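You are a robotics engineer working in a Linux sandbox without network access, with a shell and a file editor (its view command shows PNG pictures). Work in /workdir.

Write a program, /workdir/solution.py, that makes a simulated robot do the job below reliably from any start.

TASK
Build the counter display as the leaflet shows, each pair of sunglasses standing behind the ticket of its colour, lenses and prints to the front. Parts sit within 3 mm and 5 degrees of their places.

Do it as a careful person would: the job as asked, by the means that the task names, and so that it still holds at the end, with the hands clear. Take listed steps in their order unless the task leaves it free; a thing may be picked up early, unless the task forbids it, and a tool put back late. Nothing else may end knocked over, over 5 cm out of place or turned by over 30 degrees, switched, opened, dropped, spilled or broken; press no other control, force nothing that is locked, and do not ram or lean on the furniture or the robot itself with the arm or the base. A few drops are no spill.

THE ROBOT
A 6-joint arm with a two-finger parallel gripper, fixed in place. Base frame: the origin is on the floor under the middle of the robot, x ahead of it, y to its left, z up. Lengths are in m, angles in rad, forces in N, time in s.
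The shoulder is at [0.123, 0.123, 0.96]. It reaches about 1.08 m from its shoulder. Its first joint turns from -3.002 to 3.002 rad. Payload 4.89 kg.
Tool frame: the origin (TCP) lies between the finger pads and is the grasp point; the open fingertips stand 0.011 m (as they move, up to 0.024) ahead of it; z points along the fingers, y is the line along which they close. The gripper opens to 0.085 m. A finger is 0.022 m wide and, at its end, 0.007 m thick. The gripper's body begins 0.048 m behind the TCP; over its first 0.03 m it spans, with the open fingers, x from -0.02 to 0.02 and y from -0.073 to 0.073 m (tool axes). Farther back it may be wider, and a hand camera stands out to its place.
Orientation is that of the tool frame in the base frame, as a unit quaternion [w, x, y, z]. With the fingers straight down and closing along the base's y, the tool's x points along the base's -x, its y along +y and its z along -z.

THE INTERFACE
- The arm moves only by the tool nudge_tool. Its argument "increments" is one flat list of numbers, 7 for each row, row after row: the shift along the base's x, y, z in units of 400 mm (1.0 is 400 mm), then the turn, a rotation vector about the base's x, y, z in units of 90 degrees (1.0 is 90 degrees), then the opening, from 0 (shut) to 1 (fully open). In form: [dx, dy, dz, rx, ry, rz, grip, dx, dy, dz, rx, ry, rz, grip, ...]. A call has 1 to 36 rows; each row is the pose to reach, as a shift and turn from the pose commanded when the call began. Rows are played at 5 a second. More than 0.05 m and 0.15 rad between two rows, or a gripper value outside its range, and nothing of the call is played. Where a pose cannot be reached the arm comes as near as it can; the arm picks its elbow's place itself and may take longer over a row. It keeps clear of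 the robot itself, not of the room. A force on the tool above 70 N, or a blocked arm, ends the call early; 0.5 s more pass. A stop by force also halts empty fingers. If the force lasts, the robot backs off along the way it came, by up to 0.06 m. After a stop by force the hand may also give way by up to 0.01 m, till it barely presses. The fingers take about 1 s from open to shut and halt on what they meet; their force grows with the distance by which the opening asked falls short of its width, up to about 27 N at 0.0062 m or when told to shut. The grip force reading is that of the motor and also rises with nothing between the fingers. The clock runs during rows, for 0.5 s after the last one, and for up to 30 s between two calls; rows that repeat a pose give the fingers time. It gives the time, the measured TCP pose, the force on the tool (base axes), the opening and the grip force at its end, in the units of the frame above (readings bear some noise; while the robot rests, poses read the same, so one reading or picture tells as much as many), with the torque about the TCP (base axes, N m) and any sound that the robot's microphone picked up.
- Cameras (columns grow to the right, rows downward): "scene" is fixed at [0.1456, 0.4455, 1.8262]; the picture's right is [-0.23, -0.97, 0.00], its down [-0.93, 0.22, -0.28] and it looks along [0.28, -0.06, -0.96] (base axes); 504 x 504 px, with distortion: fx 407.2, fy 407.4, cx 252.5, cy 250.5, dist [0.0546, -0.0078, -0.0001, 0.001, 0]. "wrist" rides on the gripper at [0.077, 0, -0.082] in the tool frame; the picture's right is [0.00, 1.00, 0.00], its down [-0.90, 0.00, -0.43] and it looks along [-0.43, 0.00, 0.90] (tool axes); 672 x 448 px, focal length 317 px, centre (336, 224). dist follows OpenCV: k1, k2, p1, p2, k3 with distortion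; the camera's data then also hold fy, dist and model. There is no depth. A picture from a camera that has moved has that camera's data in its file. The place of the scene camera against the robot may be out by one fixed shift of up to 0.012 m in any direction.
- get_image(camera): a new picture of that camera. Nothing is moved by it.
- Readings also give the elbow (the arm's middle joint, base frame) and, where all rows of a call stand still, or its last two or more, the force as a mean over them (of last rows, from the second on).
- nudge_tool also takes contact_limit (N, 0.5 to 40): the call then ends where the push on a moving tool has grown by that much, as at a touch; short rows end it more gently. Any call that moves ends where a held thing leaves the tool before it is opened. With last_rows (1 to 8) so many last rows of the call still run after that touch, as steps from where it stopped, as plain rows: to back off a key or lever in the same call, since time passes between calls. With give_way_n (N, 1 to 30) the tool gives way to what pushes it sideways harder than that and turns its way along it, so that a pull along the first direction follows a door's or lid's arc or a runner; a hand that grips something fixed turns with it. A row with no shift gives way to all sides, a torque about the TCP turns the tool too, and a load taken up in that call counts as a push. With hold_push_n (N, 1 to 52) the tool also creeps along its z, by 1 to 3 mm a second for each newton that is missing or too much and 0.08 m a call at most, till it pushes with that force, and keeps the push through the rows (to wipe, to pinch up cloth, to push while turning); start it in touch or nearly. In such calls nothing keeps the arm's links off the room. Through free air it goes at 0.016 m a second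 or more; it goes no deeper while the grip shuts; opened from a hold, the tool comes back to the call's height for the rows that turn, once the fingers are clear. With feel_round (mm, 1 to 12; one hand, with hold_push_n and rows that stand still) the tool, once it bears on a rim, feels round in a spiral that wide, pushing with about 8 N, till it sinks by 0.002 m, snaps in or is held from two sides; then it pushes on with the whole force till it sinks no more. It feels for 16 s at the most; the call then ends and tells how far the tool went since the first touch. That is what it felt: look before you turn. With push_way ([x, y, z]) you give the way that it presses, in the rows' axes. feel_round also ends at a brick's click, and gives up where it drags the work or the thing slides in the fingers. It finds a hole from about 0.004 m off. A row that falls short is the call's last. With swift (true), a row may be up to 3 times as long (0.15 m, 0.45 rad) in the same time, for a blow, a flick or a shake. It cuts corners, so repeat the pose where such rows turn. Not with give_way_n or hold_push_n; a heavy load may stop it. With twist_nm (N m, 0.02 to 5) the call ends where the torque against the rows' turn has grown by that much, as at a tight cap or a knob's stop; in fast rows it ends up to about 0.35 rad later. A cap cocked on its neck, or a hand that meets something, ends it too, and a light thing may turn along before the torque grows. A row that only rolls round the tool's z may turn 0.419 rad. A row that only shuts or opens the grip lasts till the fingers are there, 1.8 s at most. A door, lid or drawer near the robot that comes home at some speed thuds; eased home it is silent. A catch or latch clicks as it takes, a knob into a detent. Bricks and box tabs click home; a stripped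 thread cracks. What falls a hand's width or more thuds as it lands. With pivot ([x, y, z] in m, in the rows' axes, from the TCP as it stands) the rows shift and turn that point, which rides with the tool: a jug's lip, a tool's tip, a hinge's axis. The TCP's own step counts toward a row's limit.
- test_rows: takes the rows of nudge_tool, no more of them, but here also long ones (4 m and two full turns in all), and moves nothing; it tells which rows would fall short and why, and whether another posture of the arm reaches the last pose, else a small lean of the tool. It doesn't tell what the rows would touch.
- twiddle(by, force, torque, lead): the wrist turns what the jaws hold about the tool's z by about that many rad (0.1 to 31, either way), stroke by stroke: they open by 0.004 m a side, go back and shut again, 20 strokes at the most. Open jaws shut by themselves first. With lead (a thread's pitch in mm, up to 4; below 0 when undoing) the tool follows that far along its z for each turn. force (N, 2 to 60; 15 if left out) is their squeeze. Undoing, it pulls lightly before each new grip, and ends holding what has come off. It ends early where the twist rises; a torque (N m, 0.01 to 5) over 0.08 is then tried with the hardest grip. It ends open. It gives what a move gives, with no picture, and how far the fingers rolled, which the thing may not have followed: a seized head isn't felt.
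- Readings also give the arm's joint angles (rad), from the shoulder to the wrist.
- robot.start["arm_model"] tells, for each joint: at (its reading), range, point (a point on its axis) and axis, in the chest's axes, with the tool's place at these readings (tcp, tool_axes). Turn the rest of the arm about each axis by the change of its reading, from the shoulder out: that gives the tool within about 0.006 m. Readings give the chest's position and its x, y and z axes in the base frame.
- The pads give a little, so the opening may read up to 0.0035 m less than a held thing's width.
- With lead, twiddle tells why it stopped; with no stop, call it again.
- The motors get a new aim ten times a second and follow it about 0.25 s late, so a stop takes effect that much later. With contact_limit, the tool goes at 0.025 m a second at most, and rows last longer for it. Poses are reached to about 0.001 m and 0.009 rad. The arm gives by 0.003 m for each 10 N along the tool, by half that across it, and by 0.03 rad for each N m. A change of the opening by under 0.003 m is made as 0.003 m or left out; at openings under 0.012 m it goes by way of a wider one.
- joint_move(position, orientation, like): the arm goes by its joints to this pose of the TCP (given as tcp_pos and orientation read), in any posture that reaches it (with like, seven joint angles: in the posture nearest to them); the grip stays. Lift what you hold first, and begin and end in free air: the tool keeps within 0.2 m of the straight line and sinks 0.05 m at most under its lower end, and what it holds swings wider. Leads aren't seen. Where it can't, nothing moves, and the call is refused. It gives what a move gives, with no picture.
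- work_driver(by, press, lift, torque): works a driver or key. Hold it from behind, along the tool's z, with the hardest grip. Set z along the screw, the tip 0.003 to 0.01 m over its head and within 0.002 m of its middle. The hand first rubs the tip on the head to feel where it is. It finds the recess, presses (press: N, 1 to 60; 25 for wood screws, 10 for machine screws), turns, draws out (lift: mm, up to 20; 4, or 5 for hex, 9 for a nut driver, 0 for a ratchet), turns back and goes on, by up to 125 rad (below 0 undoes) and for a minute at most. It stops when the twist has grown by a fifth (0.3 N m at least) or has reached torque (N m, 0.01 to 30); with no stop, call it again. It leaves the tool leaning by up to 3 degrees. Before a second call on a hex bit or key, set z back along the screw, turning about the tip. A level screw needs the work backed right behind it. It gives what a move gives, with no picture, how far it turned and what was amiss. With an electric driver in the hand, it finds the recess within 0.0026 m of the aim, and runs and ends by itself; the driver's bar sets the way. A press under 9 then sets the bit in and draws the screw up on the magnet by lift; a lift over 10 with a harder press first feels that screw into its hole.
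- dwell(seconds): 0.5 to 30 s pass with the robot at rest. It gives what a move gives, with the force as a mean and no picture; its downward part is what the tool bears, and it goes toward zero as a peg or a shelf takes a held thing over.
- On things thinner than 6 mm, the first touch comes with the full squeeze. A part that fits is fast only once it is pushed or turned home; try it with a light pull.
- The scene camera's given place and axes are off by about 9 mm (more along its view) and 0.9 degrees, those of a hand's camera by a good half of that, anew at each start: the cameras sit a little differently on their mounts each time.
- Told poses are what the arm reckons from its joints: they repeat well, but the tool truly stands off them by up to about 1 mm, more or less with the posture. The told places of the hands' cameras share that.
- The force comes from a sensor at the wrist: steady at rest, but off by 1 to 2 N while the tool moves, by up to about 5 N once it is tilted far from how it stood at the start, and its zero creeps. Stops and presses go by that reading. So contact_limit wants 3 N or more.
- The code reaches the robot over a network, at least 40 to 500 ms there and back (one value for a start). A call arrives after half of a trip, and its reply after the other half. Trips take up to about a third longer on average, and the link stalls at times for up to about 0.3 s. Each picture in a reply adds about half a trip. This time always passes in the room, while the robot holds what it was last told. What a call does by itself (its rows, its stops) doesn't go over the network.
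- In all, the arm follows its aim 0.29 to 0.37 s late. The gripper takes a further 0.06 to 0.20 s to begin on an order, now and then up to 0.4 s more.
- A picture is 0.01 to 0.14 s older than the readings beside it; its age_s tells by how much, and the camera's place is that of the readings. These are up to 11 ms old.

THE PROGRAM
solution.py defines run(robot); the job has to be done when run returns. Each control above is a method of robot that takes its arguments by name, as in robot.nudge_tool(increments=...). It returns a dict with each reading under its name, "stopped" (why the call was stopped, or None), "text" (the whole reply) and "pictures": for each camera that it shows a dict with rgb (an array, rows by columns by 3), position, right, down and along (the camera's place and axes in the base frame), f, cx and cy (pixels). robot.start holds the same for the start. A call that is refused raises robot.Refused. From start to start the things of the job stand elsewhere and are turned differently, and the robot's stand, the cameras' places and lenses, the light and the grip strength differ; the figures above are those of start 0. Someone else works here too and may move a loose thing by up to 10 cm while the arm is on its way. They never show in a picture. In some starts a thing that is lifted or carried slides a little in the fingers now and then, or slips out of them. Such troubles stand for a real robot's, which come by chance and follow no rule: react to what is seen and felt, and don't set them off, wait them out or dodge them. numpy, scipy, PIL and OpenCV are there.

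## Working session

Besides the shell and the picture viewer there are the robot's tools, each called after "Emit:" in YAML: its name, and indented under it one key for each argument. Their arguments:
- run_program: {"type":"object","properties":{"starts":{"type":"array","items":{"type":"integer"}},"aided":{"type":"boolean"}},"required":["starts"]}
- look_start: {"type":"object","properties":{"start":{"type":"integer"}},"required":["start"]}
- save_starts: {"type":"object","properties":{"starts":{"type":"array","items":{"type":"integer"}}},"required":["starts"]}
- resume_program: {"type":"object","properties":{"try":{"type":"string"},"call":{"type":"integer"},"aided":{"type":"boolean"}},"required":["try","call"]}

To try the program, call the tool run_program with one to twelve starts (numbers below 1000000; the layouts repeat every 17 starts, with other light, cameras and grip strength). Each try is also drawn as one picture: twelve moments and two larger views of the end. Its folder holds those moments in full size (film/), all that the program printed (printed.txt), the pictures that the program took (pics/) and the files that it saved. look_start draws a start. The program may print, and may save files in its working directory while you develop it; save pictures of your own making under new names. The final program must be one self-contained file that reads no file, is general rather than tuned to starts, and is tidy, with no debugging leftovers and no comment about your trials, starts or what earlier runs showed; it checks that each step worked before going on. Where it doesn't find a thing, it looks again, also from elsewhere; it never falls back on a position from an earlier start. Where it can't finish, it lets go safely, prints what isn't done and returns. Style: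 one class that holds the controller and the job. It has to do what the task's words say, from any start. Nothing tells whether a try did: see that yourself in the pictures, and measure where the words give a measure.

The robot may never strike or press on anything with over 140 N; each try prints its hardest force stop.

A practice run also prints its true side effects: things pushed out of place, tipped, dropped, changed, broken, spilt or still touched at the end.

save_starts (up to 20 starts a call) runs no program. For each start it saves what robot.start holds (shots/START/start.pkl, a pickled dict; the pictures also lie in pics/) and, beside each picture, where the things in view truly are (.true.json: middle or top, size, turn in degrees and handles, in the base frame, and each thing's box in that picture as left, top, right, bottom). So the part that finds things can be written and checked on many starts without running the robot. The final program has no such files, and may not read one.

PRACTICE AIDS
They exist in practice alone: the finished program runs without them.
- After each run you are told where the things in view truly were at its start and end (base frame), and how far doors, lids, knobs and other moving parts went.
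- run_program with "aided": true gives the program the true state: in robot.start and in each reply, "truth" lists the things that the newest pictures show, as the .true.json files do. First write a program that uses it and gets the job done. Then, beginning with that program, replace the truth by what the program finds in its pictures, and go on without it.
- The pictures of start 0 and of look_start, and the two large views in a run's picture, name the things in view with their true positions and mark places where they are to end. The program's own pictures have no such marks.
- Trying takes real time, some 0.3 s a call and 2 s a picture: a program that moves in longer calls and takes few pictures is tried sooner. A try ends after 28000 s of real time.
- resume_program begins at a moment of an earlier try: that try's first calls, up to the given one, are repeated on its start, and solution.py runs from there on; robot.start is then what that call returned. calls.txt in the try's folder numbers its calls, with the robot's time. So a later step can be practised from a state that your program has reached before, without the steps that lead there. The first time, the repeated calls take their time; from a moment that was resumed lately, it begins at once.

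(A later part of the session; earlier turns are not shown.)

```bash
cd /workdir; sed -n 1,330p part3.py
```

```text
    # ------------------------------------------------------------ taking stock

    def spot_base(self, view, frame, size):
        """The base's rough pose, from the colour of its wood."""
        tint = tints(view.smooth)
        usual = np.median(tint[tint[..., 2] > np.percentile(tint[..., 2], 60)], axis=0)
        wood = ramp(tint[..., 0] - usual[0], 0.08, 0.25) * ramp(tint[..., 2] - usual[2], -1.8, -1.4)
        return self.bars(BASE, [view], [wood.astype(np.float32)], frame, size, 1)[0][0]

    def calibrate(self, scene):
        """Looks at the base from several sides and finds its pose, the table's colour and the hand camera's true mount."""
        rough = self.spot_base(scene, pose(600, 300), (1200, 1800))
        heading = yaw_of(rough) + np.sign(rough[:2, 1] @ (rough[:2, 3] - self.arm.root[:2])) * np.pi / 2
        self.fixtures = [solids(pose(*rough[:3, 3], heading - np.pi / 2), np.array([block(2000, 700, -50, 150)]))]
        views, sightings = [], []
        for swing, pitch, roll, distance in ((0, -5, 0, 340), (-90, -5, 0, 330), (-30, -5, 30, 300), (0, 30, 0, 300),
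                                             (30, -5, -30, 300), (90, -5, 0, 330), (0, 0, 0, 270)):
            view = self.look(apply(rough, (0, 0, 22)), distance, heading + swing * DEG, pitch * DEG, roll * DEG)
            if not views:
                rough = self.spot_base(view, rough, (600, 450))
            tries = [self.search(BASE, rough @ pose(yaw=flip), [view], (20, 20, 24, 0, 0, 3 * DEG), (4, 4, 8, 1, 1, 1.5 * DEG))
                     for flip in ((0,) if views else (0, np.pi))]
            tries = [self.search(BASE, T, [view], (4, 4, 6, 0, 0, DEG), (1, 1, 2, 1, 1, 0.5 * DEG)) for T, _ in tries]
            seen = self.fit(BASE, max(tries, key=lambda t: t[1])[0], [view], (5, 5, 5, 0.02, 0.02, 0.02))
            view.slopes.clear()
            if seen.good > 0.55:
                views.append(view)
                sightings.append(inv(self.camera(view)) @ seen.T)
                rough = pose(*seen.T[:3, 3], yaw_of(seen.T))
        if len(views) < 5:
            raise Setback("the base was not found")

        def misses(x):
            return np.concatenate([(pixels(v, apply(inv(v.tool @ self.eye @ twist(x[4:])) @ rough @ pose(*x[:4]), BASE.P[::20]))
                                    - pixels(v, apply(M, BASE.P[::20]))).ravel() for v, M in zip(views, sightings)])

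        x = least_squares(misses, np.zeros(10), x_scale=(5, 5, 5, 0.02, 5, 5, 5, 0.01, 0.01, 0.01), loss="soft_l1").x
        self.eye = self.eye @ twist(x[4:])
        self.base = thing_at(BASE, rough @ pose(*x[:4]))
        self.table, self.heading, self.things = self.base.T[2, 3], heading, [self.base]
        around = np.array([a + s * np.subtract(b, a) for a, b in rim(400, 224, 0) for s in np.linspace(0, 1, 30)])
        shown = [(view, *self.project(view, self.base.T, around)) for view in views]
        self.cast = np.median(np.vstack([tints(sample(view.smooth, uv[ok])) for view, uv, ok in shown]), axis=0)
        return views

    def fit_mount(self, things, views):
        """Refines the hand camera's mount, the table's height and the poses of things that rest on it, all at once."""
        def rest(x, i):
            return things[i].T @ pose(x[7 + 3 * i], x[8 + 3 * i], x[6], x[9 + 3 * i])

        for thing in things:
            thing.T = pose(*thing.T[:2, 3], self.table, yaw_of(thing.T))
        x = self.adjust([(view, thing.form, lambda x, v=view, i=i: inv(v.tool @ self.eye @ twist(x[:6])) @ rest(x, i), ())
                         for view in views for i, thing in enumerate(things)],
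                        (5, 5, 5, 0.01, 0.01, 0.01, 3) + (5, 5, 0.02) * len(things), (5, 4, 3, 2, 1.5)).x
        self.eye, self.table = self.eye @ twist(x[:6]), self.table + x[6]
        for i, thing in enumerate(things):
            thing.T = rest(x, i)

    def read_leaflet(self, bench):
        """Finds the leaflet's plan; gives its pose and the colour that it shows over each post."""
        for across in (130, 20, 240, -100, -220):
            view = self.look(apply(bench, (across, 195, 45)), 310, self.heading, 30 * DEG)
            tries = [T if T[:2, 0] @ bench[:2, 0] > 0 else T @ pose(yaw=np.pi) for T, _ in
                     self.bars(PLAN, [view], [self.tone(view, "wood")], bench @ pose(across, 230), (500, 220), 4)]
            T, score = max((self.search(PLAN, T, [view], (16, 20, 0, 0, 0, 0.2), (2, 2, 1, 1, 1, 0.03)) for T in tries),
                           key=lambda t: t[1])
            seen = self.fit(PLAN, T, [view], (3, 3, 1, 0.02, 0.005, 0.03))
            if seen.good > 0.7 and seen.count > 0.6 * len(PLAN.P):
                break
        else:
            raise Setback("the leaflet's plan was not found")
        view = self.look(apply(seen.T, (0, 0, 45)), 220, yaw_of(seen.T) + np.pi / 2, 35 * DEG)
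        T = self.fit(PLAN, seen.T, [view], (3, 3, 1, 0.02, 0.005, 0.03)).T @ SHEET
        spots = [(x, y) for y in (-56, 16) for x in (-85, 85)]
        patch = np.array([(x, y, 0) for x in range(-70, 71, 2) for y in range(-12, 13, 2)])
        tint = np.array([tints(sample(view.smooth, self.project(view, T, (patch + (*spot, 0)) * PLAN_SCALE)[0]))[:, :2].mean(0)
                         for spot in spots])
        hue = dict(zip(COLOURS, np.array([(0.9, 0.45), (0.2, -1), (-0.4, 0.9), (-0.85, -0.5)])))
        order = max(itertools.permutations(COLOURS), key=lambda names: sum(t @ hue[n] for t, n in zip(tint, names)))
        DBG("plan", order, tint - tint.mean(0))
        return T, dict(zip(spots, order))

    def fill_racks(self, views):
        """Finds the parts that stand in the racks, the surest first."""
        tries = []
        for rack in [t for t in self.things if t.form in RACKS]:
            for at, forms in RACKS[rack.form]:
                for form in forms:
                    part = thing_at(form, rack.T @ at, None, rack, slot=at, sunk=rack.form.size[2] - at[2, 3])
                    near = self.best_views(views, form, part.T)
                    if form is TICKET:
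                        strip = [(x, y, 20) for x in range(-14, 15, 2) for y in range(-3, 4)]
                        shown = [(v, *self.project(v, part.T, strip)) for v in near]
                        part.colour = max(COLOURS, key=lambda c: sum(sample(self.tone(v, c), uv)[ok].sum() for v, uv, ok in shown))
                    tries.append((self.fit_seated(part, near), part))
        for seen, part in sorted(tries, key=lambda pair: -pair[0].good):
            wanted = any(form is part.form and colour == part.colour for form, colour, _ in self.missing())
            vacant = not any(t.on is part.on and t.slot is part.slot for t in self.things)
            DBG("rack", part.form.name, seen.good, wanted and vacant)
            if wanted and vacant and (seen.good > 0.35 or part.form is MIRROR):
                part.T, part.home = seen.T, (part.on, part.slot, part.sunk)
                self.things.append(part)

    def fit_seated(self, part, views):
        """Fits a part that stands in a hole or slot, where it may lean."""
        form, others, T = part.form, self.around(part), part.on.T @ part.slot
        about = T @ pose(z=4)
        spans, steps, sigma = form.play
        for scale in (1, 0.4):
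            T = self.search(form, T, [self.in_colour(view, part.colour) for view in views], np.multiply(spans, scale),
                            np.multiply(steps, 0.5 + scale / 2), others, about)[0]
        return self.weigh(part, self.fit(form, T, views, sigma, others, about), views)

    def around(self, thing):
        return [t for t in self.things if t is not thing and apart(t.T, thing.T) < 330]

    def missing(self):
        wanted = [(POST_RACK, None, 1), (TICKET_RACK, None, 1), (STAND, None, 1), (HEADER, None, 1), (CRADLE, None, 4),
                  *((GLASSES, colour, 1) for colour in COLOURS), (UPRIGHT, None, 2), (TALL_POST, None, 2), (MIRROR, None, 1),
                  *((TICKET, colour, 1) for colour in COLOURS), (SHORT_POST, None, 2)]
        counts = [(form, colour, n - sum(t.form is form and t.colour == colour for t in self.things)) for form, colour, n in wanted]
        return [entry for entry in counts if entry[2] > 0]

    def take_stock(self):
        """Calibrates the camera, reads the leaflet and finds every part."""
        scene = self.make_view(self.robot.start["pictures"]["scene"], False)
        self.move(raised(self.tool, max(0, self.table + 290 - self.tool[2, 3])))
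        try:
            views = self.calibrate(scene)
        except Setback:
            self.travel(pose(380, -150, self.table + 320) @ DOWN)
            views = self.calibrate(self.picture("scene"))
        bench = pose(*self.base.T[:3, 3], self.heading - np.pi / 2)
        self.fixtures = [solids(bench, np.array([block(2000, 700, -50, 0), block(700, 330, 0, 215, 560, -100),
                                                 block(700, 700, 0, 190, -560, 0), block(700, 370, 0, 215, 560, 200)]))]
        sheet, colours = self.read_leaflet(bench)
        self.fixtures.append(solids(sheet, LEAFLET))
        stations = ((-400, 80, 20), (-420, -150, 20), (-130, -190, 0), (130, -190, 0), (330, -150, 0), (520, -130, -20), (420, 70, -20))
        for shift, pitch in ((0, 5), (90, 20), (-70, -10)):
            views += [self.look(apply(bench, (u + shift * np.sign(u), v, 20)), 400, self.heading + swing * DEG, pitch * DEG)
                      for u, v, swing in stations]
            for stage in ((POST_RACK, TICKET_RACK, STAND, HEADER, CRADLE), (GLASSES, SHORT_POST)):
                for form, colour, count in self.missing():
                    if form in stage:
                        self.things += self.find(form, views, bench @ pose(0, -20), (1300, 720), count, colour, self.things)
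                if STAND in stage:
                    self.fit_mount([t for t in self.things if t.form in (BASE, POST_RACK, TICKET_RACK, HEADER, CRADLE)], views)
                    self.fill_racks(views)
                for view in views:
                    view.slopes.clear()
            if not self.missing():
                break
        else:
            raise Setback("not found: " + ", ".join(f"{colour or ''} {form.name}".strip() for form, colour, _ in self.missing()))
        self.measure_bench(bench, views, sheet)
        self.list_seats(colours)
        DBG("stock", [(t.form.name, t.colour, (inv(bench) @ t.T)[:2, 3].round()) for t in self.things])

    def measure_bench(self, bench, views, sheet):
        """Notes the part of the table that the job takes up, the table's front edge, and what the arm has to keep clear of."""
        taken = np.vstack([apply(inv(bench) @ t.T, t.form.P)[:, :2] for t in self.things])
        low, high, top = taken.min(0), taken.max(0), raised(bench, self.table - bench[2, 3])
        guess = top @ pose(y=low[1] - 20)
        views = self.best_views(views, EDGE, guess)
        seen = self.fit(EDGE, self.search(EDGE, guess, views, (0, 90, 0, 0, 0, 0.2), (3, 3, 1, 1, 1, 0.015))[0], views, (0, 3, 0, 0, 0, 0.02))
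        DBG("edge", seen.good)
        found = seen.good > 0.6
        self.bench = Record(T=top, low=low, high=high, edge=seen.T if found else guess @ pose(y=70))
        beside = np.array([block(400, 800, 0, 220, high[0] + 290), block(400, 800, 0, 120, low[0] - 320)])
        self.fixtures = [solids(seen.T if found else guess @ pose(y=-100), EDGE.boxes), solids(top, beside), solids(sheet, LEAFLET)]

    def list_seats(self, colours):
        """The seats in the leaflet's order.

        Each tells its step, its part, the seats beneath it, its pose on the base, how deep the part goes in,
        and how far in front of it the hand stops to see it.
        """
        def seat(step, form, on, at, depth, aside, colour=None):
            self.seats.append(Record(step=step, form=form, on=on, at=at, depth=depth, aside=aside, colour=colour,
                                     part=None, tries=0, trouble="it was not reached"))
            return self.seats[-1]

        uprights = [seat(1, UPRIGHT, [], pose(x, 74, 6), 16, 0) for x in (-75, 75)]
        mirror = seat(2, MIRROR, uprights, pose(0, 74, 22), 150, 22)
        seat(3, HEADER, uprights + [mirror], pose(0, 74, 162), 10, 45)
        posts = {(x, y): seat(4, form, [], pose(x, y, 6), 16, 0)
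                 for form, y in ((TALL_POST, 16), (SHORT_POST, -56)) for x in (-85, 85)}
        cradles = {spot: seat(5 + (spot[1] > 0), CRADLE, [posts[spot]], posts[spot].at @ pose(0, -6, posts[spot].form.boxes[0, 1, 2]),
                              10, 55) for spot in colours}
        for spot, cradle in cradles.items():
            seat(7, TICKET, [cradle], cradle.at @ pose(0, -19.5, 15), 7, 22, colours[spot])
        for spot, cradle in cradles.items():
            seat(8, GLASSES, [cradle], cradle.at @ pose(0, 6, 16), 6, 0, colours[spot])

    # ------------------------------------------------------------ keeping track

    def shift(self, thing, T):
        """Notes a thing's new pose; what stands on it goes along."""
        change = T @ inv(thing.T)
        for other in self.things:
            if other is thing or other.on is thing:
                other.T = change @ other.T

    def locate(self, thing, views, trust=True):
        """Finds a thing that stands on the table again, also if it was moved; tells whether it is in sight."""
        others = self.around(thing)
        seen = self.refine(thing.form, thing.T, views, thing.colour, others, 4.0)
        if self.convincing(thing.form, seen):
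            if trust or apart(seen.T, thing.T) > 4:
                self.shift(thing, seen.T)
            return True
        found = self.find(thing.form, views, thing.T, np.add(thing.form.bar[0], (260, 260)), 1, thing.colour,
                          [t for t in others if t.on is not thing])
        DBG("moved?", thing.form.name, thing.colour, seen.good, seen.count, [apart(f.T, thing.T) for f in found])
        for match in found:
            turned = not thing.form.sided and match.T[:2, 0] @ thing.T[:2, 0] < 0
            self.shift(thing, match.T @ pose(yaw=np.pi * turned))
        return bool(found)

    def sight(self, part):
        """Looks at a part and its neighbours, until the part is found."""
        carrier = part.on or part
        for distance, swing, pitch in ((230, 0, 5), (340, 0, 5), (330, -50, 15), (330, 50, -10)):
            top = apply(part.T, (0, 0, 0.7 * part.form.size[2]))
            view = self.look(top, distance, self.bearing(part.T) + swing * DEG, pitch * DEG)
            found = self.locate(carrier, [view])
            for other in self.things:
                if not (other.on or other.astray or other is carrier) and self.project(view, other.T, other.form.P)[1].mean() > 0.8:
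                    self.locate(other, [view], trust=False)
            if found and part.on:
                seen = self.fit_seated(part, [view])
                found = self.convincing(part.form, seen) or part.form is MIRROR
                part.T = seen.T if found else part.T
            if found:
                return
        part.astray = True
        raise Setback(f"the {part.form.name} was not found")

    def slot_places(self, part, seat, views):
        """Fits of a part in or over its seat and its rack's slot, where they are near."""
        spot, fits = part.T, []
        for on, at, depth in [(self.base, seat.at, seat.depth)] + [part.home] * bool(part.home):
            if np.linalg.norm((on.T @ at - spot)[:2, 3]) < 120:
                if on is self.base:
                    self.fit_base(views)
                else:
                    self.locate(on, views)
                part.T, part.on, part.slot = on.T @ at, on, at
                seated = self.fit_placed(part, views) if on is self.base else self.fit_seated(part, views)
                seated.worth += 0.08
                loose = [self.fit_free(part, raised(seated.T, h), views) for h in np.arange(0, depth + 1, 4) if part.form is not MIRROR]
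                fits += [Record(**vars(seen), place=(on, at, depth)) for seen in [seated] + loose]
        part.T, part.on = spot, None
        return fits

    def resting_places(self, part, views):
        """Fits of a part wherever the views hint that it stands, lies or leans, on the table or on another thing."""
        form, others, hints = part.form, [t for t in self.things if t is not part], []
        floors = {0} | {2 * round((apply(t.T, t.form.P)[:, 2].max() - self.table) / 2)
                        for t in others if t.form in (BASE, CRADLE, *RACKS) and apart(t.T, part.T) < 400}
        boxes = obstacles([t for t in others if t.form is not GLASSES], self.fixtures[1:])
        smooth = [1 / (1 + np.sqrt(slopes(view, 1.0)[..., ::2].sum(2)) / 0.04) - 1 for view in views]
        for R, height in itertools.product([np.eye(4), *form.falls], floors):
            low, high = extent(form, R)
            length, width, top = high - low
            looks = [(smooth, (length - 5, width - 5, 5), top)] * (form.tone != "metal" and not part.colour)
            if part.colour or form.tone:
                toned = [self.tone(view, part.colour or form.tone) for view in views]
                looks.append((toned, form.bar, form.level) if stands(R) else (toned, (length, width, 10), 0.7 * top))
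            for images, bar, level in looks:
                poses = [T @ pose(*-(low + high)[:2] / 2, height - low[2]) @ R for T, score in
                         self.bars(Record(bar=bar, level=level + height), views, images, part.T, (440, 440), 12) if score > 0.1]
                hints += [T for T in poses if gaps(*solids(T, form.boxes), *boxes).min() > -10 and
                          (height == 0 or gaps(*solids(raised(T, -4), form.boxes), *boxes).min() < 0)][:2 if height else 4]
        fits = sorted((self.weigh(part, self.refine(form, T, views, part.colour, others), views) for T in hints), key=lambda seen: -seen.worth)
        leaning = [self.fit_free(part, seen.T, views, (3, 2, 1, 1)) for seen in fits[:3] if seen.count]
        for seen in fits:
            seen.worth += 0.05
        return [Record(**vars(seen), place=(None, None, 0)) for seen in fits + leaning
                if gaps(*solids(seen.T, form.boxes), *boxes).min() > -7 and extent(form, seen.T)[0, 2] > self.table - 4
                and self.shows_its_material(part, seen.T, views)]

    def shows_its_material(self, part, T, views):
        """Whether a cradle shows white on top unless it is upside down; other parts look alike from all sides."""
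        if part.form is not CRADLE or abs(T[2, 2]) < 0.7:
            return True
        face = [(x, y, 11 + 11 * np.sign(T[2, 2])) for x in range(-70, 71, 10) for y in (-10, 0, 10)]
        white = max(sample(self.tone(view, "white"), self.project(view, T, face)[0]).mean() for view in views)
        return (white > 0.3) == stands(T)

    def recover(self, part, seat):
        """Searches for a part that has slipped or sits askew, from where it was last known to be over the whole table.

        A find counts only when views aimed at it bear it out.
        """
        form, slot_top = part.form, (self.base.T @ seat.at)[:3, 3]
        spots = [middle(form, T)[:3, 3] for T in (part.T, part.origin)]
        spots += [apply(self.bench.T, (x, y, 0)) for x in (0, -330, 330) for y in (-180, 30)]
        for spot in spots:
            spot[2] = (slot_top[2] if np.linalg.norm((slot_top - spot)[:2]) < 120 else self.table) + form.size[2] / 2
        self.move(self.highest(self.tool, 25))
        visited, best = [], None
        while spots and len(visited) < 14 and not (best and len(spots) <= best.behind):
            spot = spots.pop(0)
            if any(np.linalg.norm(spot - other) < 45 for other in visited):
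                continue
            visited.append(spot)
            part.T = pose(*spot[:2], self.table, yaw_of(self.bench.T))
            views = [self.look(spot, distance, None, pitch * DEG, roll * DEG)
                     for distance, pitch, roll in ((320, 5, 0), (230, 15, 25), (230, 15, -25))]
            fits = self.slot_places(part, seat, views)
            if not any(seen.good > 0.75 and seen.worth > 0.5 for seen in fits):
                fits += self.resting_places(part, views)
            for seen in fits:
                seen.rank, seen.at = seen.worth * seen.count / (seen.count + 60), middle(form, seen.T)[:3, 3]
            fits = sorted((seen for seen in fits if self.convincing(form, seen)), key=lambda seen: -seen.rank)
            DBG("NOTE recover", *[(seen.good, seen.worth, seen.count, seen.place[0] and seen.place[0].form.name, seen.at - spot, seen.T[2, :3].round(1)) for seen in fits[:3]])
            for seen in fits:
                sure = seen.rank > 0.33 and (seen.good + seen.worth > 1 or form is GLASSES)
                if sure and np.linalg.norm(seen.at - spot) < 50 and (best is None or seen.rank > best.rank):
                    best = Record(**vars(seen), behind=best.behind if best else len(spots))
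            spots[:0] = [seen.at for seen in fits[:1] if seen.rank > (best.rank if best else 0.2)]
        if best is None:
            self.things.remove(part)
            raise Setback(f"the {form.name} was not found again")
        part.T, (part.on, part.slot, part.sunk) = best.T, best.place
        part.astray = not part.on and not (best.T[2, 2] > 0.999 and best.T[2, 3] < self.table + 3)

    def read_front(self, part):
```

```bash
cd /workdir; sed -n 331,660p part3.py
```

```text
        """Turns a part's own frame so that its print is on the front, and the right way up."""
        frame = middle(part.form, part.T)
        heading = yaw_of(frame) + np.sign(frame[:2, 1] @ (frame[:2, 3] - self.arm.root[:2])) * np.pi / 2
        faces = (self.lettered(part, self.look(frame[:3, 3], 190, heading - np.pi / 2, 0.0, roll * DEG)) for roll in (38, -38))
        face = next(faces)
        if face.contrast < 0.03:
            other = next(faces)
            if face.contrast < max(other.contrast * (other.front != face.front), 0.014):
                face = Record(front=not face.front, height=other.height if other.contrast > 0.014 else part.form.size[2])
        flip = pose(yaw=0 if face.front else np.pi)
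        if part.form is TICKET and face.height < 11 and not part.on:
            flip = flip @ pose(z=24) @ turn("y", np.pi)
        part.T = part.T @ flip
        if part.on:
            part.slot = part.slot @ flip

    # ------------------------------------------------------------ handling

    @staticmethod
    def grasps(form):
        """Each way to hold a part: its cost, the tool's pose in the part's frame, and the width between the jaws."""
        found = []
        for yaw, x, y, z, past, cost in form.grips:
            width = form.size[0 if yaw else 1] - 2 * abs(y)
            for tilt, flip in itertools.product(range(-56, 57, 8), (0, 180)):
                G = (pose(x, y, z, (yaw + flip) * DEG) @ turn("y", tilt * DEG) @ DOWN @ pose(z=past - fingertip(width)))
                if gaps(*solids(G, hand_boxes(width)[6:]), *solids(np.eye(4), form.boxes)).min() > 0.5:
                    found.append((cost + abs(tilt) / 8 + (tilt / 30) ** 2, G, width))
        return sorted(found, key=lambda grasp: grasp[0])

    @staticmethod
    def slant_grasps(form):
        """The same for a fallen part: across one of its edges; for sunglasses the temples, a lens or its lower rim."""
        if form is GLASSES:
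            sides = [(pose(0, 3, 33.5) @ inv(ON_FACE), 6.0, (0, -8, 8), (0, -16, 16)),
                     (pose(0, -10, 23.6) @ ON_FACE, 47.0, (-35, 35), (0, -48, 48, -56, 56)),
                     (pose(0, -10.2, 10) @ turn("x", np.pi), 4.0, (-35, 35), (0, -16, 16))]
            return [(abs(x) / 4 + abs(tilt) / 16, pose(x) @ side @ pose(yaw=flip * DEG) @ turn("y", tilt * DEG) @ DOWN
                     @ pose(z=7 - fingertip(width)), width)
                    for side, width, places, tilts in sides for x, tilt, flip in itertools.product(places, tilts, (0, 180))]
        found, centre, half = [], form.boxes[0].mean(0), (form.boxes[0, 1] - form.boxes[0, 0]) / 2
        for (i, j, k), si, sj, flip, tilt, deep, short in itertools.product(
                itertools.permutations(range(3)), (1, -1), (1, -1), (1, -1), (0, 34 * DEG, 42 * DEG), (4, 9, 18, 40),
                (0.1, 1.5) if form is TICKET else (1.5, 5)):
            if half[k] < 30:
                u, v, y = np.eye(3)[[i, j, k]] * np.c_[[si, sj, flip]]
                z, G = -u * np.cos(tilt) - v * np.sin(tilt), np.eye(4)
                tip = (centre + u * max(half[i] - deep, short + 11 * np.sin(tilt) - half[i])
                       + v * max(half[j] - deep, short + 11 * np.cos(tilt) - half[j]))
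                G[:3] = np.c_[np.cross(y, z), y, z, tip - z * fingertip(2 * half[k])]
                if gaps(*solids(G, hand_boxes(2 * half[k])[6:]), *solids(np.eye(4), form.boxes)).min() > 0.5:
                    found.append((short / 2 + abs(np.log2(deep / 18)), G, 2 * half[k]))
        return found

    def approach_cost(self, T, gap, part, supports, lift, least=1.5):
        """What it costs to come down onto the tool pose T and rise from it; infinite with less than the least room."""
        ends = np.array([T, raised(T, lift)])
        if not self.reaches(ends).all():
            return np.inf
        way = self.within_reach([raised(T, dz) for dz in (0, 8, 20, 35, 50, 70, 90, 120)])
        room = self.clearance(way, gap, [t for t in self.things if t is not part and t not in supports]).min()
        if supports:
            room = min(room, gaps(*solids(T, hand_boxes(gap)), *obstacles(supports)).min() + 4)
        spare = self.posture(ends).spare.min()
        tips = apply(T, [(x, y, fingertip(gap)) for x in (-11, 11) for y in (-gap / 2, gap / 2)])
        if room < least or tips[:, 2].min() < self.table - 0.5:
            return np.inf
        return 40 / max(room, 1.5) + 3 * max(1.5 - room, 0) + 0.1 * max(25 - spare, 0)

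    def plan_grasp(self, part, seat, jaws=None, least=1.5):
        """The best grasp for taking a part from where it is to its seat, or None."""
        best = None
        goals = [self.base.T @ seat.at @ pose(yaw=2 * np.pi * k / part.form.turns) for k in range(part.form.turns)]
        lift = 30 + (part.sunk if part.on else 0)
        for cost, G, width in self.grasps(part.form):
            if best and cost + 1.4 > best.cost:
                break
            if not self.reaches(part.T @ G) or jaws is not None and G[:3, 1] @ jaws < 0.5:
                continue
            cost += 4 * sum(np.allclose(G, other) for other in part.failed)
            supports = [self.base] + [s.part for s in seat.on if s.form is CRADLE and s.part]
            placing, k = min((self.approach_cost(goal @ G, width + 7, part, supports, seat.depth + 8), k)
                             for k, goal in enumerate(goals))
            if best and cost + placing > best.cost or np.isinf(placing):
                continue
            for slack, toll in ((22, 0), (14, 1), (8, 3)):
                total = cost + placing + toll + self.approach_cost(part.T @ G, width + slack, part, [part.on] if part.on else [], lift, least)
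                if np.isfinite(total) and (best is None or total < best.cost):
                    best = Record(cost=total, G=G, width=width, opening=width + slack, lift=lift,
                                  turn=pose(yaw=2 * np.pi * k / part.form.turns))
        return best

    def fit_close(self, part, views):
        """Corrects a part's pose by a picture from just above it. A ticket is taken as upright in its rack's slot."""
        form, others = part.form, self.around(part)
        if part.on and part.on.form is TICKET_RACK:
            seen = self.fit(TICKET_RACK, part.on.T, views, (1.5, 1.5, 0.3, 0, 0, 0.01), self.around(part.on))
            self.shift(part.on, seen.T)
            found = self.convincing(TICKET_RACK, seen) and self.fit_seated(part, views).cover > 0.2
            seen.T = seen.T @ part.slot
        else:
            about = middle(form, part.T)
            length = 2 * extent(form, inv(about) @ part.T)[1, 0]
            step = min(2 / length, 0.1)
            sigma = (1.2, 1.2, 0.3, 0.004, 0.004, 0.02) if part.on else (2, 2, 0.3, 0, 0, 4 / length)
            starts = [part.T]
            if form is not MIRROR:
                starts.append(self.search(form, part.T, views, (3, 3, 0, 0, 0, 2 * step), (0.6, 0.6, 1, 1, 1, step), others, about)[0])
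            seen = max((self.weigh(part, self.fit(form, T, views, sigma, others, about), views) for T in starts), key=lambda t: t.worth)
            found = self.convincing(form, seen) or form is MIRROR
        DBG("pregrasp", seen.good, seen.count, (inv(part.T) @ seen.T)[:3, 3], np.degrees(rotvec(inv(part.T) @ seen.T)))
        if not found:
            raise Setback(f"the {form.name} is no longer where it was")
        part.T = seen.T

    def close_on(self, part, grasp):
        """Comes down round a part and shuts the fingers on it."""
        form = part.form
        DBG("grasp", grasp.cost, grasp.G[:3, 3], np.degrees(np.arccos(-grasp.G[2, 2])), grasp.opening)
        above = self.headroom(part, part.T @ grasp.G, grasp.opening) + 22
        self.travel(retreat(part.T @ grasp.G, above), grasp.opening)
        self.fit_close(part, [self.picture()])
        T = part.T @ grasp.G
        self.move(self.within_reach(retreat(T, above - 14)), 8.0)
        if self.move(T, 4.0, contact_limit=8) or apart(self.tool, T) < 2:
            self.set_opening(0)
            DBG("gripped", self.gap, grasp.width, self.force, (inv(T) @ self.tool)[:3, 3])
            if max(grasp.width - 5, 0.6 * grasp.width - 1) < self.gap < grasp.width + 3:
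                self.take_hold(part, grasp)
                return
            self.set_opening(grasp.opening)
        part.failed.append(grasp.G)
        self.move(self.within_reach(retreat(T, above)), 8.0)
        raise Setback(f"the fingers did not get hold of the {form.name}")

    def take_hold(self, part, grasp):
        """Notes how a part sits in the fingers that have just shut on it; they square it up between them."""
        miss = inv(self.tool) @ part.T @ grasp.G
        self.grip = twist(np.r_[miss[:3, 3], rotvec(miss)] * (1, 0, 1, 0, 1, 0)) @ inv(grasp.G)
        self.held, part.width = part, grasp.width
        view, others = self.picture(), self.around(part)
        if part.form is TICKET:
            part.T = self.search(TICKET, part.T, [view, self.in_colour(view, part.colour)], (2.1, 0.6, 0, 0, 0, 0), (0.3, 0.3, 1, 1, 1, 1),
                                 others, self.pads(), [(2, 0, 0, 0, 0, 0)])[0]
        seen = self.fit(part.form, part.T, [view], (0.6, 0.5, 0.05, 0.003, 0.002, 0.003), others, self.pads())
        DBG("anchor", seen.good, seen.count, (inv(self.tool @ self.grip) @ seen.T)[:3, 3], np.degrees(seen.x[4]))
        if self.convincing(part.form, seen):
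            self.grip = inv(self.tool) @ seen.T
        part.anchor = self.grip

    def pick(self, part, grasp):
        """Takes a part and lifts it clear."""
        self.close_on(part, grasp)
        self.move(shifted(self.tool, (part.T[:3, 2] if part.on else np.eye(3)[2]) * grasp.lift), 6.0)
        slide = self.fit_held(self.picture())
        if slide > 3 or part.form is MIRROR:
            self.move(self.highest(self.tool, 20), 6.0)

    def pads(self):
        """The frame between the pads that hold a part, with its z plumb down."""
        T = self.tool @ pose(z=fingertip(self.held.width) - 9)
        return T @ turn("y", np.arctan2(-T[2, 0], -T[2, 2]))

    @staticmethod
    def headroom(part, T, opening):
        """How far the tool has to rise from T for its fingertips to pass the part's top."""
        return apply(part.T, part.form.P)[:, 2].max() - apply(T, [(x, 0, fingertip(opening)) for x in (-11, 11)])[:, 2].min()

    def fit_held(self, view, jolted=False):
        """Measures how the part sits in the fingers; tells how far it has gone.

        By its own weight it can only slide down and swing toward hanging straight; a jolt can move it any way.
        """
        part, form = self.held, self.held.form
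        before, anchor, pads = self.tool @ self.grip, self.tool @ part.anchor, self.pads()
        step = 1 / np.linalg.norm(apply(inv(pads) @ anchor, form.P)[:, ::2], axis=1).max()
        weight = apply(inv(pads) @ anchor, form.boxes[0].mean(0))
        hanging = np.clip(-np.arctan2(weight[0], max(weight[2], 8)), -0.7, 0.7)
        jolted = jolted and form is not TICKET
        free = jolted or abs(hanging) > 0.1
        plain = self.in_colour(view, part.colour)
        probes = [(0, 0, 3, 0, 0, 0), (0, 0, 0, 0, 3 * step, 0)]

        def settle(T, loose):
            sigma = (0.3, 0.5, 0.1, 0.003, 0.001, 0.003) if form is MIRROR else (0.3 + 0.4 * loose, 0.5, 0.7, 0.003, 0.003 + 0.012 * loose, 0.003)
            seen = self.fit(form, T, [view], sigma, (), pads, False)
            change = inv(pads) @ seen.T @ inv(anchor) @ pads
            seen.change = np.r_[change[:3, 3], rotvec(change)]
            seen.worth = (self.search(form, seen.T, [plain], (0,) * 6, (1,) * 6, (), pads, probes)[1]
                          - 0.02 * abs(seen.change[0]) - 0.17 * abs(seen.change[4]))
            return seen

        seen = settle(anchor, jolted)
        if form is not MIRROR:
            slides = np.arange(3 - 6 * jolted, np.clip(self.headroom(part, self.tool, part.width), 4, 24), 6)
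            swings = 0.15 * np.arange(round(min(hanging, 0) / 0.15) - jolted, round(max(hanging, 0) / 0.15) + jolted + 1)
            moved = max((settle(self.search(form, pads @ twist((0, 0, slide, 0, swing, 0)) @ inv(pads) @ anchor, [plain],
                                            (1 * free, 0, 3, 0, 0.075 * free, 0), (1, 1, 1, 1, 1.2 * step, 1), (), pads, probes)[0], free)
                         for slide in slides for swing in swings), key=lambda t: t.worth)
            slid = moved.worth > seen.worth + 0.08 and self.convincing(form, moved)
            DBG("held", form.name, "J" * jolted, *[(t.worth, t.good, t.change[:3], np.degrees(t.change[4])) for t in (seen, moved)[:1 + (moved.worth > seen.worth + 0.03)]], "SLID" * int(slid))
            if slid:
                seen, part.anchor = moved, inv(self.tool) @ moved.T
        DBG.fit(self, form, seen, [view], ())
        if self.convincing(form, seen):
            self.grip = inv(self.tool) @ seen.T
        part.T = self.tool @ self.grip
        return np.linalg.norm(apply(part.T, form.P) - apply(before, form.P), axis=1).max()

    def fit_placed(self, part, views):
        """Fits a part that sits on the display, near its known pose."""
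        form, others = part.form, self.around(part)
        flat = form in (CRADLE, HEADER, GLASSES)
        sigma = (0.7, 0.7, 0.3, 0.008, 0.002 if flat else 0.008, 0.015)
        near, far = (self.weigh(part, self.fit(form, self.search(form, part.T, views, (span, span, 0, 0, 0, 0.03 * flat), (step, step, 1, 1, 1, 0.01),
                                                                 others, None, [(2, 0, 0, 0, 0, 0), (0, 2, 0, 0, 0, 0)])[0], views, sigma, others), views)
                     for span, step in ((1.5, 0.5), (6 * flat, 1)))
        return far if flat and far.worth > near.worth + 0.05 and far.good > near.good else near

    def fit_base(self, views):
        """Corrects the base's pose by what the views show of it; tells whether it is there."""
        others, sigma = self.around(self.base), (1.5, 1.5, 0.5, 0, 0, 0.004)
        seen = self.fit(BASE, self.base.T, views, sigma, others)
        if seen.good < 0.65 and seen.count >= 150:
            far = self.fit(BASE, self.search(BASE, self.base.T, views, (6, 6, 0, 0, 0, 0.02), (1.5, 1.5, 1, 1, 1, 0.01), others)[0],
                           views, sigma, others)
            seen = far if far.good > seen.good + 0.1 else seen
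        DBG("base", seen.good, seen.count, (inv(self.base.T) @ seen.T)[:3, 3], np.degrees(seen.x[5]))
        if seen.good > 0.55 and seen.count >= 80:
            self.shift(self.base, seen.T)
        return self.convincing(BASE, seen)

    def measure_seat(self, seat, view):
        """The pose that a part takes in its seat, from what the picture shows of the base and of the parts beneath."""
        found = self.fit_base([view])
        goal = self.base.T @ seat.at
        offsets = []
        for below in (s for s in seat.on if s.form is not MIRROR):
            part = below.part
            seen = self.fit_placed(part, [view])
            DBG("carrier", part.form.name, seen.good, seen.count, (inv(self.base.T @ below.at) @ seen.T)[:3, 3], np.degrees(rotvec(inv(self.base.T @ below.at) @ seen.T)))
            if self.convincing(part.form, seen):
                part.T, found = seen.T, True
            elif found and seen.count > 150 and seen.good < 0.2:
                below.part, below.trouble = None, f"the {part.form.name} is not in its seat"
                raise Setback(below.trouble)
            if part.form is CRADLE:
                share = 1 if seat.form is TICKET else 0.5
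                measured = inv(goal) @ part.T @ inv(below.at) @ seat.at
                goal = goal @ pose(*share * measured[:3, 3], share * yaw_of(measured))
            else:
                top = (0, 0, part.form.size[2])
                offsets.append(apply(part.T, top) - apply(self.base.T @ below.at, top))
        if offsets:
            goal = shifted(goal, np.mean(offsets, axis=0) * (1, 1, 0))
        return goal if found else None

    def insert(self, seat, goal, offsets):
        """Lowers the held part into its seat, trying beside the aim where it lands on the rim; tells whether it went in.

        A push would tip a cradle: sunglasses are only set down, and a ticket is left at its slot's mouth to sink in.
        """
        form, depth, home = seat.form, seat.depth, goal @ inv(self.grip)
        floor, limit, done = {GLASSES: (2, 3, 3.3), MIRROR: (-6, 3, 30)}.get(form, (-6, 8, 0.35 * depth + 0.5))
        for offset in [(0, 0)] if form is GLASSES else offsets:
            aim = shifted(home, goal[:3, :2] @ offset)
            if not self.align(raised(aim, depth + 3), contact_limit=4):
                return False
            if form is TICKET:
                self.play([raised(aim, depth - 0.7)] * 3, contact_limit=3)
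                DBG("insert", offset, self.tool[2, 3] - home[2, 3], self.force, (inv(goal) @ self.tool @ self.grip)[:3, 3])
                return True
            heights = np.r_[np.arange(depth + 2, max(depth - 12, 8), -1.0), np.arange(depth - 12, 8, -4),
                            np.arange(floor, min(8, depth + 2), 1.0)[::-1], floor]
            self.play([raised(aim, h) for h in heights], contact_limit=limit)
            for _ in range(2):
                left = self.tool[2, 3] - home[2, 3]
                if form is GLASSES or not 2 < left < depth - 1:
                    break
                DBG("push on", left, (inv(goal) @ self.tool @ self.grip)[:2, 3])
                self.move(raised(self.tool, floor - left), 3.0 if form is MIRROR else 1.0, contact_limit=limit + 3)
            DBG("insert", offset, self.tool[2, 3] - home[2, 3], self.force, (inv(goal) @ self.tool @ self.grip)[:3, 3])
            if self.tool[2, 3] - home[2, 3] < done:
                return True
            self.move(raised(self.tool, max(depth + 4 - self.tool[2, 3] + home[2, 3], 3)), 4.0)
            if self.fit_held(self.picture(), True) > 1.5:
                break
        return False

    def hover(self, goal, height, extra=0.0):
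        """The tool's pose that holds the part so high over a goal, and up to so much higher as the arm reaches."""
        return self.within_reach(self.highest(raised(goal @ inv(self.grip), height), extra))

    def lower_onto(self, goal, depth=0.0):
        """Carries the held part over a resting pose and lowers it until it touches."""
        self.travel(self.hover(goal, depth + 8, 25))
        self.fit_held(self.picture())
        self.move(raised(goal @ inv(self.grip), -6), 2.0, contact_limit=4)
        DBG("rested", self.force, (inv(goal) @ self.tool @ self.grip)[:3, 3])

    def let_go(self, part, T):
        """Opens the fingers round a part that rests at T, and lifts them clear."""
        part.T, self.held = T, None
        if part.form is TICKET:
            self.set_opening(part.width + 3.5)
        self.set_opening(max(part.width + 7, 13))
        if abs(self.tool[2, 1]) > 0.3:
            self.move(retreat(self.tool, 45), 4.0)
        self.move(self.within_reach(raised(self.tool, self.headroom(part, self.tool, self.opening) + 18)), 8.0)

    def regrip(self, grasp):
        """Stands the held plate on the base, and takes a new hold on it with the fingers loosely round it."""
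        part, rest = self.held, self.base.T @ REST @ grasp.rest
        self.lower_onto(rest)
        self.held = None
        self.set_opening(part.width + 7)
        self.move(rest @ grasp.G, 4.0, contact_limit=8)
        self.set_opening(0)
        part.T = rest
        self.take_hold(part, grasp)
        self.move(raised(self.tool, 25), 6.0)
        self.fit_held(self.picture())

    def place(self, seat, grasp):
        """Carries the held part to its seat, puts it in and lets go."""
        part = self.held
        for offsets in AIMS:
            beside = self.base.T @ pose(0, -seat.aside) @ seat.at @ grasp.turn
            self.travel(self.hover(beside, seat.depth + 8, 20))
            self.fit_held(self.picture())
```

```bash
cd /workdir; sed -n 661,960p part3.py
```

```text
            jolted = not self.move(self.hover(beside, seat.depth + 8), 5.0, contact_limit=4)
            view = self.picture()
            if self.fit_held(view, jolted) > 3 or jolted:
                self.move(self.hover(beside, seat.depth + 8), 5.0, contact_limit=4)
                view = self.picture()
            goal = self.measure_seat(seat, view)
            if goal is None:
                self.sight(self.base)
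                continue
            goal = goal @ grasp.turn
            if self.move(self.hover(goal, seat.depth + 8), 5.0, contact_limit=4) and self.insert(seat, goal, offsets):
                break
            self.move(self.within_reach(raised(self.tool, 12)), 4.0)
            self.fit_held(self.picture(), True)
        else:
            part.failed.append(grasp.G)
            raise Setback(f"the {seat.form.name} did not go into its seat")
        part.on, part.slot, part.sunk, part.astray, seat.part = self.base, seat.at, seat.depth, False, part
        self.let_go(part, goal @ inv(grasp.turn))

    def in_place(self, seat, part):
        """Whether a part lies within the tolerance of its seat; sunglasses, which have play, are first held to a closer one."""
        ideal = self.base.T @ seat.at
        miss = middle(seat.form, part.T)[:3, 3] - middle(seat.form, ideal)[:3, 3]
        limit = 2.4 if seat.form is GLASSES and len(part.failed) < 2 else 3.2
        return np.linalg.norm(miss[:2]) < limit and abs(miss[2]) < 3 and angle(ideal, part.T) < 5 * DEG

    def sits_right(self, seat, views):
        """Measures a part in its seat; tells whether it is in place, or at least not seen to be out of it."""
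        part, ideal = seat.part, self.base.T @ seat.at
        seen = free = self.fit_placed(part, views)
        if seen.count < 100:
            return True
        if part.colour or seen.good < 0.55 and part.form is not MIRROR:
            free = max((self.fit_free(part, raised(seen.T, h), views) for h in (0, min(seat.depth, 10) / 2)), key=lambda fit: fit.worth)
        show = lambda s: (s.good, s.worth, (inv(middle(part.form, ideal)) @ middle(part.form, s.T))[:3, 3], np.degrees(rotvec(inv(ideal) @ s.T)))
        DBG("placed", part.form.name, seen.count, show(seen), show(free))
        if free.worth > seen.worth + 0.05:
            seen = free
        if self.convincing(part.form, seen):
            part.T = seen.T
        return self.convincing(part.form, seen) and self.in_place(seat, part)

    def check(self, seat):
        """Looks at a part in its seat from two sides; tells whether it is in place."""
        part = seat.part
        views = [self.picture(), self.look(middle(part.form, part.T)[:3, 3], 170 + part.form.size[2] / 2, self.heading, 38 * DEG)]
        self.fit_base(views)
        for below in seat.on:
            if below.form is CRADLE and not self.sits_right(below, views):
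                DBG("NOTE cradle off")
        return self.sits_right(seat, views)

    def put_away(self):
        """Sets the held part down where it came from, or failing that right below."""
        part = self.held
        goal = part.on.T @ part.slot if part.on else part.origin
        try:
            self.lower_onto(goal, part.sunk if part.on else 0)
            self.let_go(part, goal)
        except Setback:
            if self.held:
                self.set_down_here()

    def set_down_here(self):
        """Lowers the held part until it touches something, and lets go."""
        part = self.held
        with contextlib.suppress(Setback):
            self.move(raised(self.tool, self.table - 5 - extent(part.form, self.tool @ self.grip)[0, 2]), 4.0, contact_limit=4)
            self.let_go(part, self.tool @ self.grip)
        self.held, part.astray = None, True

    def plan_turn(self, part, R, holds, spots, steepest):
        """The best hold and goal for turning a part to the attitude R and setting it down at one of the spots, or None.

        Where the hand would have to lean more than one of the steepest angles, the part is left to tip the rest of the way.
        """
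        form, others, plans = part.form, obstacles([t for t in self.things if t is not part], self.fixtures[1:]), []
        options = [(hold, np.arccos(np.clip(-(R @ hold.G)[2, 2], -1, 1)), limit * DEG) for hold in holds for limit in steepest]
        options = [(hold.cost + 10 * max(lean - limit, 0), hold, max(lean - limit, 0)) for hold, lean, limit in options
                   if lean - limit < (65 * DEG if form is GLASSES else 0)]
        for cost, hold, short in sorted(options, key=lambda option: option[0])[:12]:
            axis = np.cross((R @ hold.G)[:3, 2], (0, 0, -1))
            U = twist(np.r_[0, 0, 0, axis * short / max(np.linalg.norm(axis), 1e-9)]) @ R
            foot = form.P[np.argmin(form.P @ U[2, :3])]
            low, high = extent(form, R)
            rest = pose(*-(low + high)[:2] / 2, -low[2]) @ R
            leaning = pose(*(apply(rest, foot) - apply(U, foot))[:2], -extent(form, U)[0, 2]) @ U
            usable = spots[self.reaches(spots @ leaning @ hold.G, 20)]
            goals = usable @ leaning
            room = np.minimum(*(gaps(*solids(usable @ T, form.boxes), *others).min(-1) for T in (leaning, rest))) - 20 * short
            tolls = (apart(goals, part.T) / 100 + angle(goals, part.T) + np.maximum(self.radius(goals) - 720, 0) / 30
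                     + np.maximum(60 - room, 0) / 10)
            plans += [(cost + tolls[i] + self.approach_cost(goals[i] @ hold.G, hold.width + 7, part, [], 30), hold, goals[i])
                      for i in np.argsort(tolls)[:40] if room[i] > 10]
        return min((plan for plan in plans if np.isfinite(plan[0])), key=lambda plan: plan[0], default=None)

    def stand_up(self, part):
        """Sets a fallen part down upright, or else so that the next turn can do that, or else where there is more room.

        Sunglasses can be stood up only when they lie on their lenses.
        """
        holds = [Record(G=G, width=width, opening=width + slack, lift=30,
                        cost=cost + toll + 4 * sum(np.allclose(G, other) for other in part.failed)
                        + self.approach_cost(part.T @ G, width + slack, part, [], 30, -6))
                 for cost, G, width in self.slant_grasps(part.form) if (part.T @ G)[2, 2] < -0.5 and abs((part.T @ G)[2, 1]) < 0.6
                 for slack, toll in ((18, 0), (9, 2))]
        holds = [hold for hold in holds if np.isfinite(hold.cost)]
        grid = itertools.product(*(np.arange(a + 40, b, 40) for a, b in zip(self.bench.low, self.bench.high)), np.arange(8) * np.pi / 4)
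        spots = np.array([self.bench.T @ pose(x, y, 0, yaw) for x, y, yaw in grid])
        spots = spots[(inv(self.bench.edge) @ spots)[:, 1, 3] > 40 + part.form.size.max() * 0.7]
        if part.form is not GLASSES:
            aims = [(R, spots, (60,)) for R in (np.eye(4), ON_SIDE, inv(ON_SIDE)) if R[2, 2] > 0.5 or R[2, :3] @ part.T[2, :3] < 0.7]
        elif part.T[2, 1] > 0.7:
            aims = [(np.eye(4), np.array([self.bench.edge @ pose(x, 24, 0, np.pi) for x in range(-550, 551, 25)]), (91,))]
        else:
            aims = [(ON_FACE, spots, (35, 62))]
        aims.append((shifted(part.T, -part.T[:3, 3]), spots, (60,)))
        plan = next(filter(None, (self.plan_turn(part, R, holds, *where) for R, *where in aims)), None)
        if plan is None:
            raise Setback(f"no way was found to stand the {part.form.name} up")
        cost, hold, goal = plan
        DBG("NOTE stand up", cost, goal[2, :3], (inv(self.bench.T) @ goal)[:2, 3], hold.G[:3, 2:].T)
        part.origin, part.on = part.T, None
        self.pick(part, hold)
        self.lower_onto(goal)
        self.let_go(part, goal)
        part.astray, part.sunk = True, 0

    def plan_draw(self, thing, wall, depth, opening, distance):
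        """The tool's poses that hook the fingertips so deep behind a wall's top edge and draw it along its y, or None."""
        for tilt, flip in itertools.product((10, 20, 30, 40, 50), (1, -1)):
            hook = pose(0, -depth * np.tan(tilt * DEG) - 4, -depth, flip * 90 * DEG)
            T = wall @ hook @ turn("y", flip * tilt * DEG) @ DOWN @ pose(11 * flip, 0, -fingertip(opening))
            way = np.array([raised(T, 35), raised(T, 15)] + [shifted(T, wall[:3, 1] * d) for d in np.linspace(0, distance + 4, 8)])
            if self.reaches(way, 3).all() and self.clearance(way, opening, [t for t in self.things if t is not thing]).min() > 3:
                return Record(way=way, opening=opening, shift=wall[:3, 1] * distance)
        return None

    def draw(self, thing, plan):
        """Draws a thing over the table."""
        DBG("draw", plan.shift, np.degrees(np.arccos(-plan.way[0, 2, 2])))
        self.travel(plan.way[0], plan.opening)
        seen = self.fit(thing.form, thing.T, [self.picture()], (2, 2, 0.3, 0, 0, 0.02), self.around(thing))
        if not self.convincing(thing.form, seen):
            raise Setback(f"the {thing.form.name} is no longer where it was")
        way = seen.T @ inv(thing.T) @ plan.way
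        self.move(way[2], 3.0, contact_limit=5)
        self.move(way[-1], 4.0, contact_limit=25)
        DBG("drawn", self.force, (inv(way[-1]) @ self.tool)[:3, 3])
        self.shift(thing, shifted(seen.T, plan.shift))
        self.move(shifted(self.tool, -3 * plan.shift / np.linalg.norm(plan.shift)), 3.0)
        self.move(self.within_reach(raised(self.tool, 45)), 8.0)
        self.sight(thing)

    def bring_base_within_reach(self):
        """Draws the base nearer, by less than 5 cm, where the arm cannot lift a part over its seat."""
        origin = self.base.T
        for _ in range(3):
            spare = min(self.posture(np.array([raised(self.base.T @ seat.at @ G, seat.depth + 8) for cost, G, _ in
                                               self.grasps(seat.form) if cost < 4])).spare.max() for seat in self.seats[:4])
            distance = min(14 - 1.1 * spare, 46 - apart(origin, self.base.T))
            DBG("spare", spare)
            if spare > 8 or distance < 3:
                return
            facing = self.base.T[:2, 1] @ (self.arm.root[:2] - self.base.T[:2, 3]) > 0
            plan = self.plan_draw(self.base, self.base.T @ pose(yaw=0 if facing else np.pi) @ pose(0, -95, 22), 12, 60.0, distance)
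            if plan:
                self.draw(self.base, plan)

    def free_cradle(self, part, seat):
        """Draws a cradle by its recess to where it can be grasped."""
        start = part.T
        others = obstacles([t for t in self.things if t is not part])
        for distance, side in itertools.product(range(20, 201, 20), range(4)):
            wall = start @ pose(0, 6, 22, side * 90 * DEG) @ pose(0, 78 if side % 2 else 16.5)
            swept = np.array([shifted(start, wall[:3, 1] * d) for d in range(0, distance + 11, 10)])
            room = gaps(*solids(swept, CRADLE.boxes), *others)
            end = (inv(self.bench.T) @ swept[-1])[:2, 3]
            if room.min() < min(room[0, 0] - 1, 5) or (end < self.bench.low + 25).any() or (end > self.bench.high).any():
                continue
            plan = self.plan_draw(part, wall, 4.5, 6.0 if side % 2 else 60.0, distance + 8)
            part.T = swept[-2]
            grasp = plan and self.plan_grasp(part, seat)
            part.T = start
            if grasp:
                return self.draw(part, plan)
        raise Setback("the cradle cannot be drawn to where it can be grasped")

    def choose_part(self, seat):
        """The part for a seat, such that the parts left over suit the seats left over."""
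        parts = [t for t in self.things if t.form is seat.form and t.colour == seat.colour and all(s.part is not t for s in self.seats)]
        seats = [seat] + [s for s in self.seats if s.form is seat.form and s.colour == seat.colour and not s.part and s is not seat]
        if not parts:
            raise Setback(f"the {seat.form.name} is lost")
        if len(parts) == 1 or seat.form is not CRADLE or any(t.astray or t.on for t in parts):
            return min(parts, key=lambda t: (not t.astray and t.on is not self.base, self.radius(t.T)))
        costs = [[getattr(self.plan_grasp(part, s), "cost", 100 + 50 * (s is seat)) for part in parts] for s in seats]
        DBG("NOTE costs", np.array(costs))
        return parts[linear_sum_assignment(costs)[1][0]]

    def fill(self, seat):
        """Brings a part of the right kind to a seat."""
        part = self.choose_part(seat)
        DBG("=====", seat.form.name, seat.colour, seat.at[:3, 3])
        DBG.state(self)
        if part.astray or part.on is self.base:
            self.recover(part, seat)
        else:
            self.sight(part)
        if part.on is self.base and self.in_place(seat, part):
            seat.part = part
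            return
        if part.form.lettering and part.on is not self.base:
            self.read_front(part)
        if not stands(part.T):
            return self.stand_up(part)
        if part.on and part.on.form is TICKET_RACK:
            part.T = part.on.T @ part.slot
        grasp = self.plan_grasp(part, seat)
        if grasp is None and part.form is CRADLE:
            self.free_cradle(part, seat)
            grasp = self.plan_grasp(part, seat)
        if grasp is None and part.form is not MIRROR:
            grasp = self.plan_grasp(part, seat, least=-5)
        part.origin = part.T
        if grasp is None and part.form is MIRROR:
            first = self.plan_grasp(part, Record(at=REST, on=[], depth=0))
            if first:
                self.pick(part, first)
                part.T = self.base.T @ REST @ first.turn
                grasp = self.plan_grasp(part, seat, first.G[:3, 1])
                grasp.rest = first.turn
                self.regrip(grasp)
        elif grasp:
            self.pick(part, grasp)
        if grasp is None:
            raise Setback(f"no grasp was found for the {part.form.name}")
        self.place(seat, grasp)
        if not self.check(seat):
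            DBG("NOTE askew")
            seat.part = None
            part.failed.append(grasp.G)
            raise Setback(f"the {part.form.name} does not sit right")

    def inspect(self):
        """Looks the display over from three sides, and marks the seats whose parts are not in place."""
        views = [self.look(apply(self.base.T, (0, -35, 80)), 300, self.heading + swing * DEG, pitch * DEG)
                 for swing, pitch in ((-40, 45), (0, 5), (40, 45))]
        self.fit_base(views)
        for seat in self.seats:
            if seat.part and not self.sits_right(seat, views):
                DBG("NOTE final", seat.form.name, seat.colour, seat.at[:2, 3])
                seat.trouble = f"the {seat.form.name} does not sit right"
                if not any(other.part and seat in other.on for other in self.seats):
                    seat.part = None

    def fill_seats(self, last_step):
        """Fills the empty seats up to that step in their order, each once its carriers are in place; tries anew after a setback."""
        while True:
            waiting = [seat for seat in self.seats if seat.step <= last_step and not seat.part and seat.tries < 8
                       and all(below.part for below in seat.on)]
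            if not waiting:
                return
            seat = waiting[0]
            seat.tries += 1
            try:
                self.fill(seat)
                seat.trouble = None
            except Setback as setback:
                DBG("SETBACK", setback)
                seat.trouble = str(setback)
                if self.held:
                    self.put_away()

    def build(self):
        """Does the job, and prints what is left undone."""
        try:
            if not self.seats:
                self.take_stock()
                DBG.state(self)
            if not self.seats[0].part:
                self.bring_base_within_reach()
            for last_step in (7, 8):
                self.fill_seats(last_step)
                DBG.state(self)
                self.inspect()
                self.fill_seats(last_step)
        except Setback as setback:
            print(f"Stopped: {setback}.")
            if self.held:
                self.set_down_here()
        for seat in self.seats:
            if seat.trouble:
                print(f"Not done: step {seat.step}, {seat.colour + ' ' if seat.colour else ''}{seat.form.name}: {seat.trouble}.")


def run(robot):
    DisplayBuilder(robot).build()
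```

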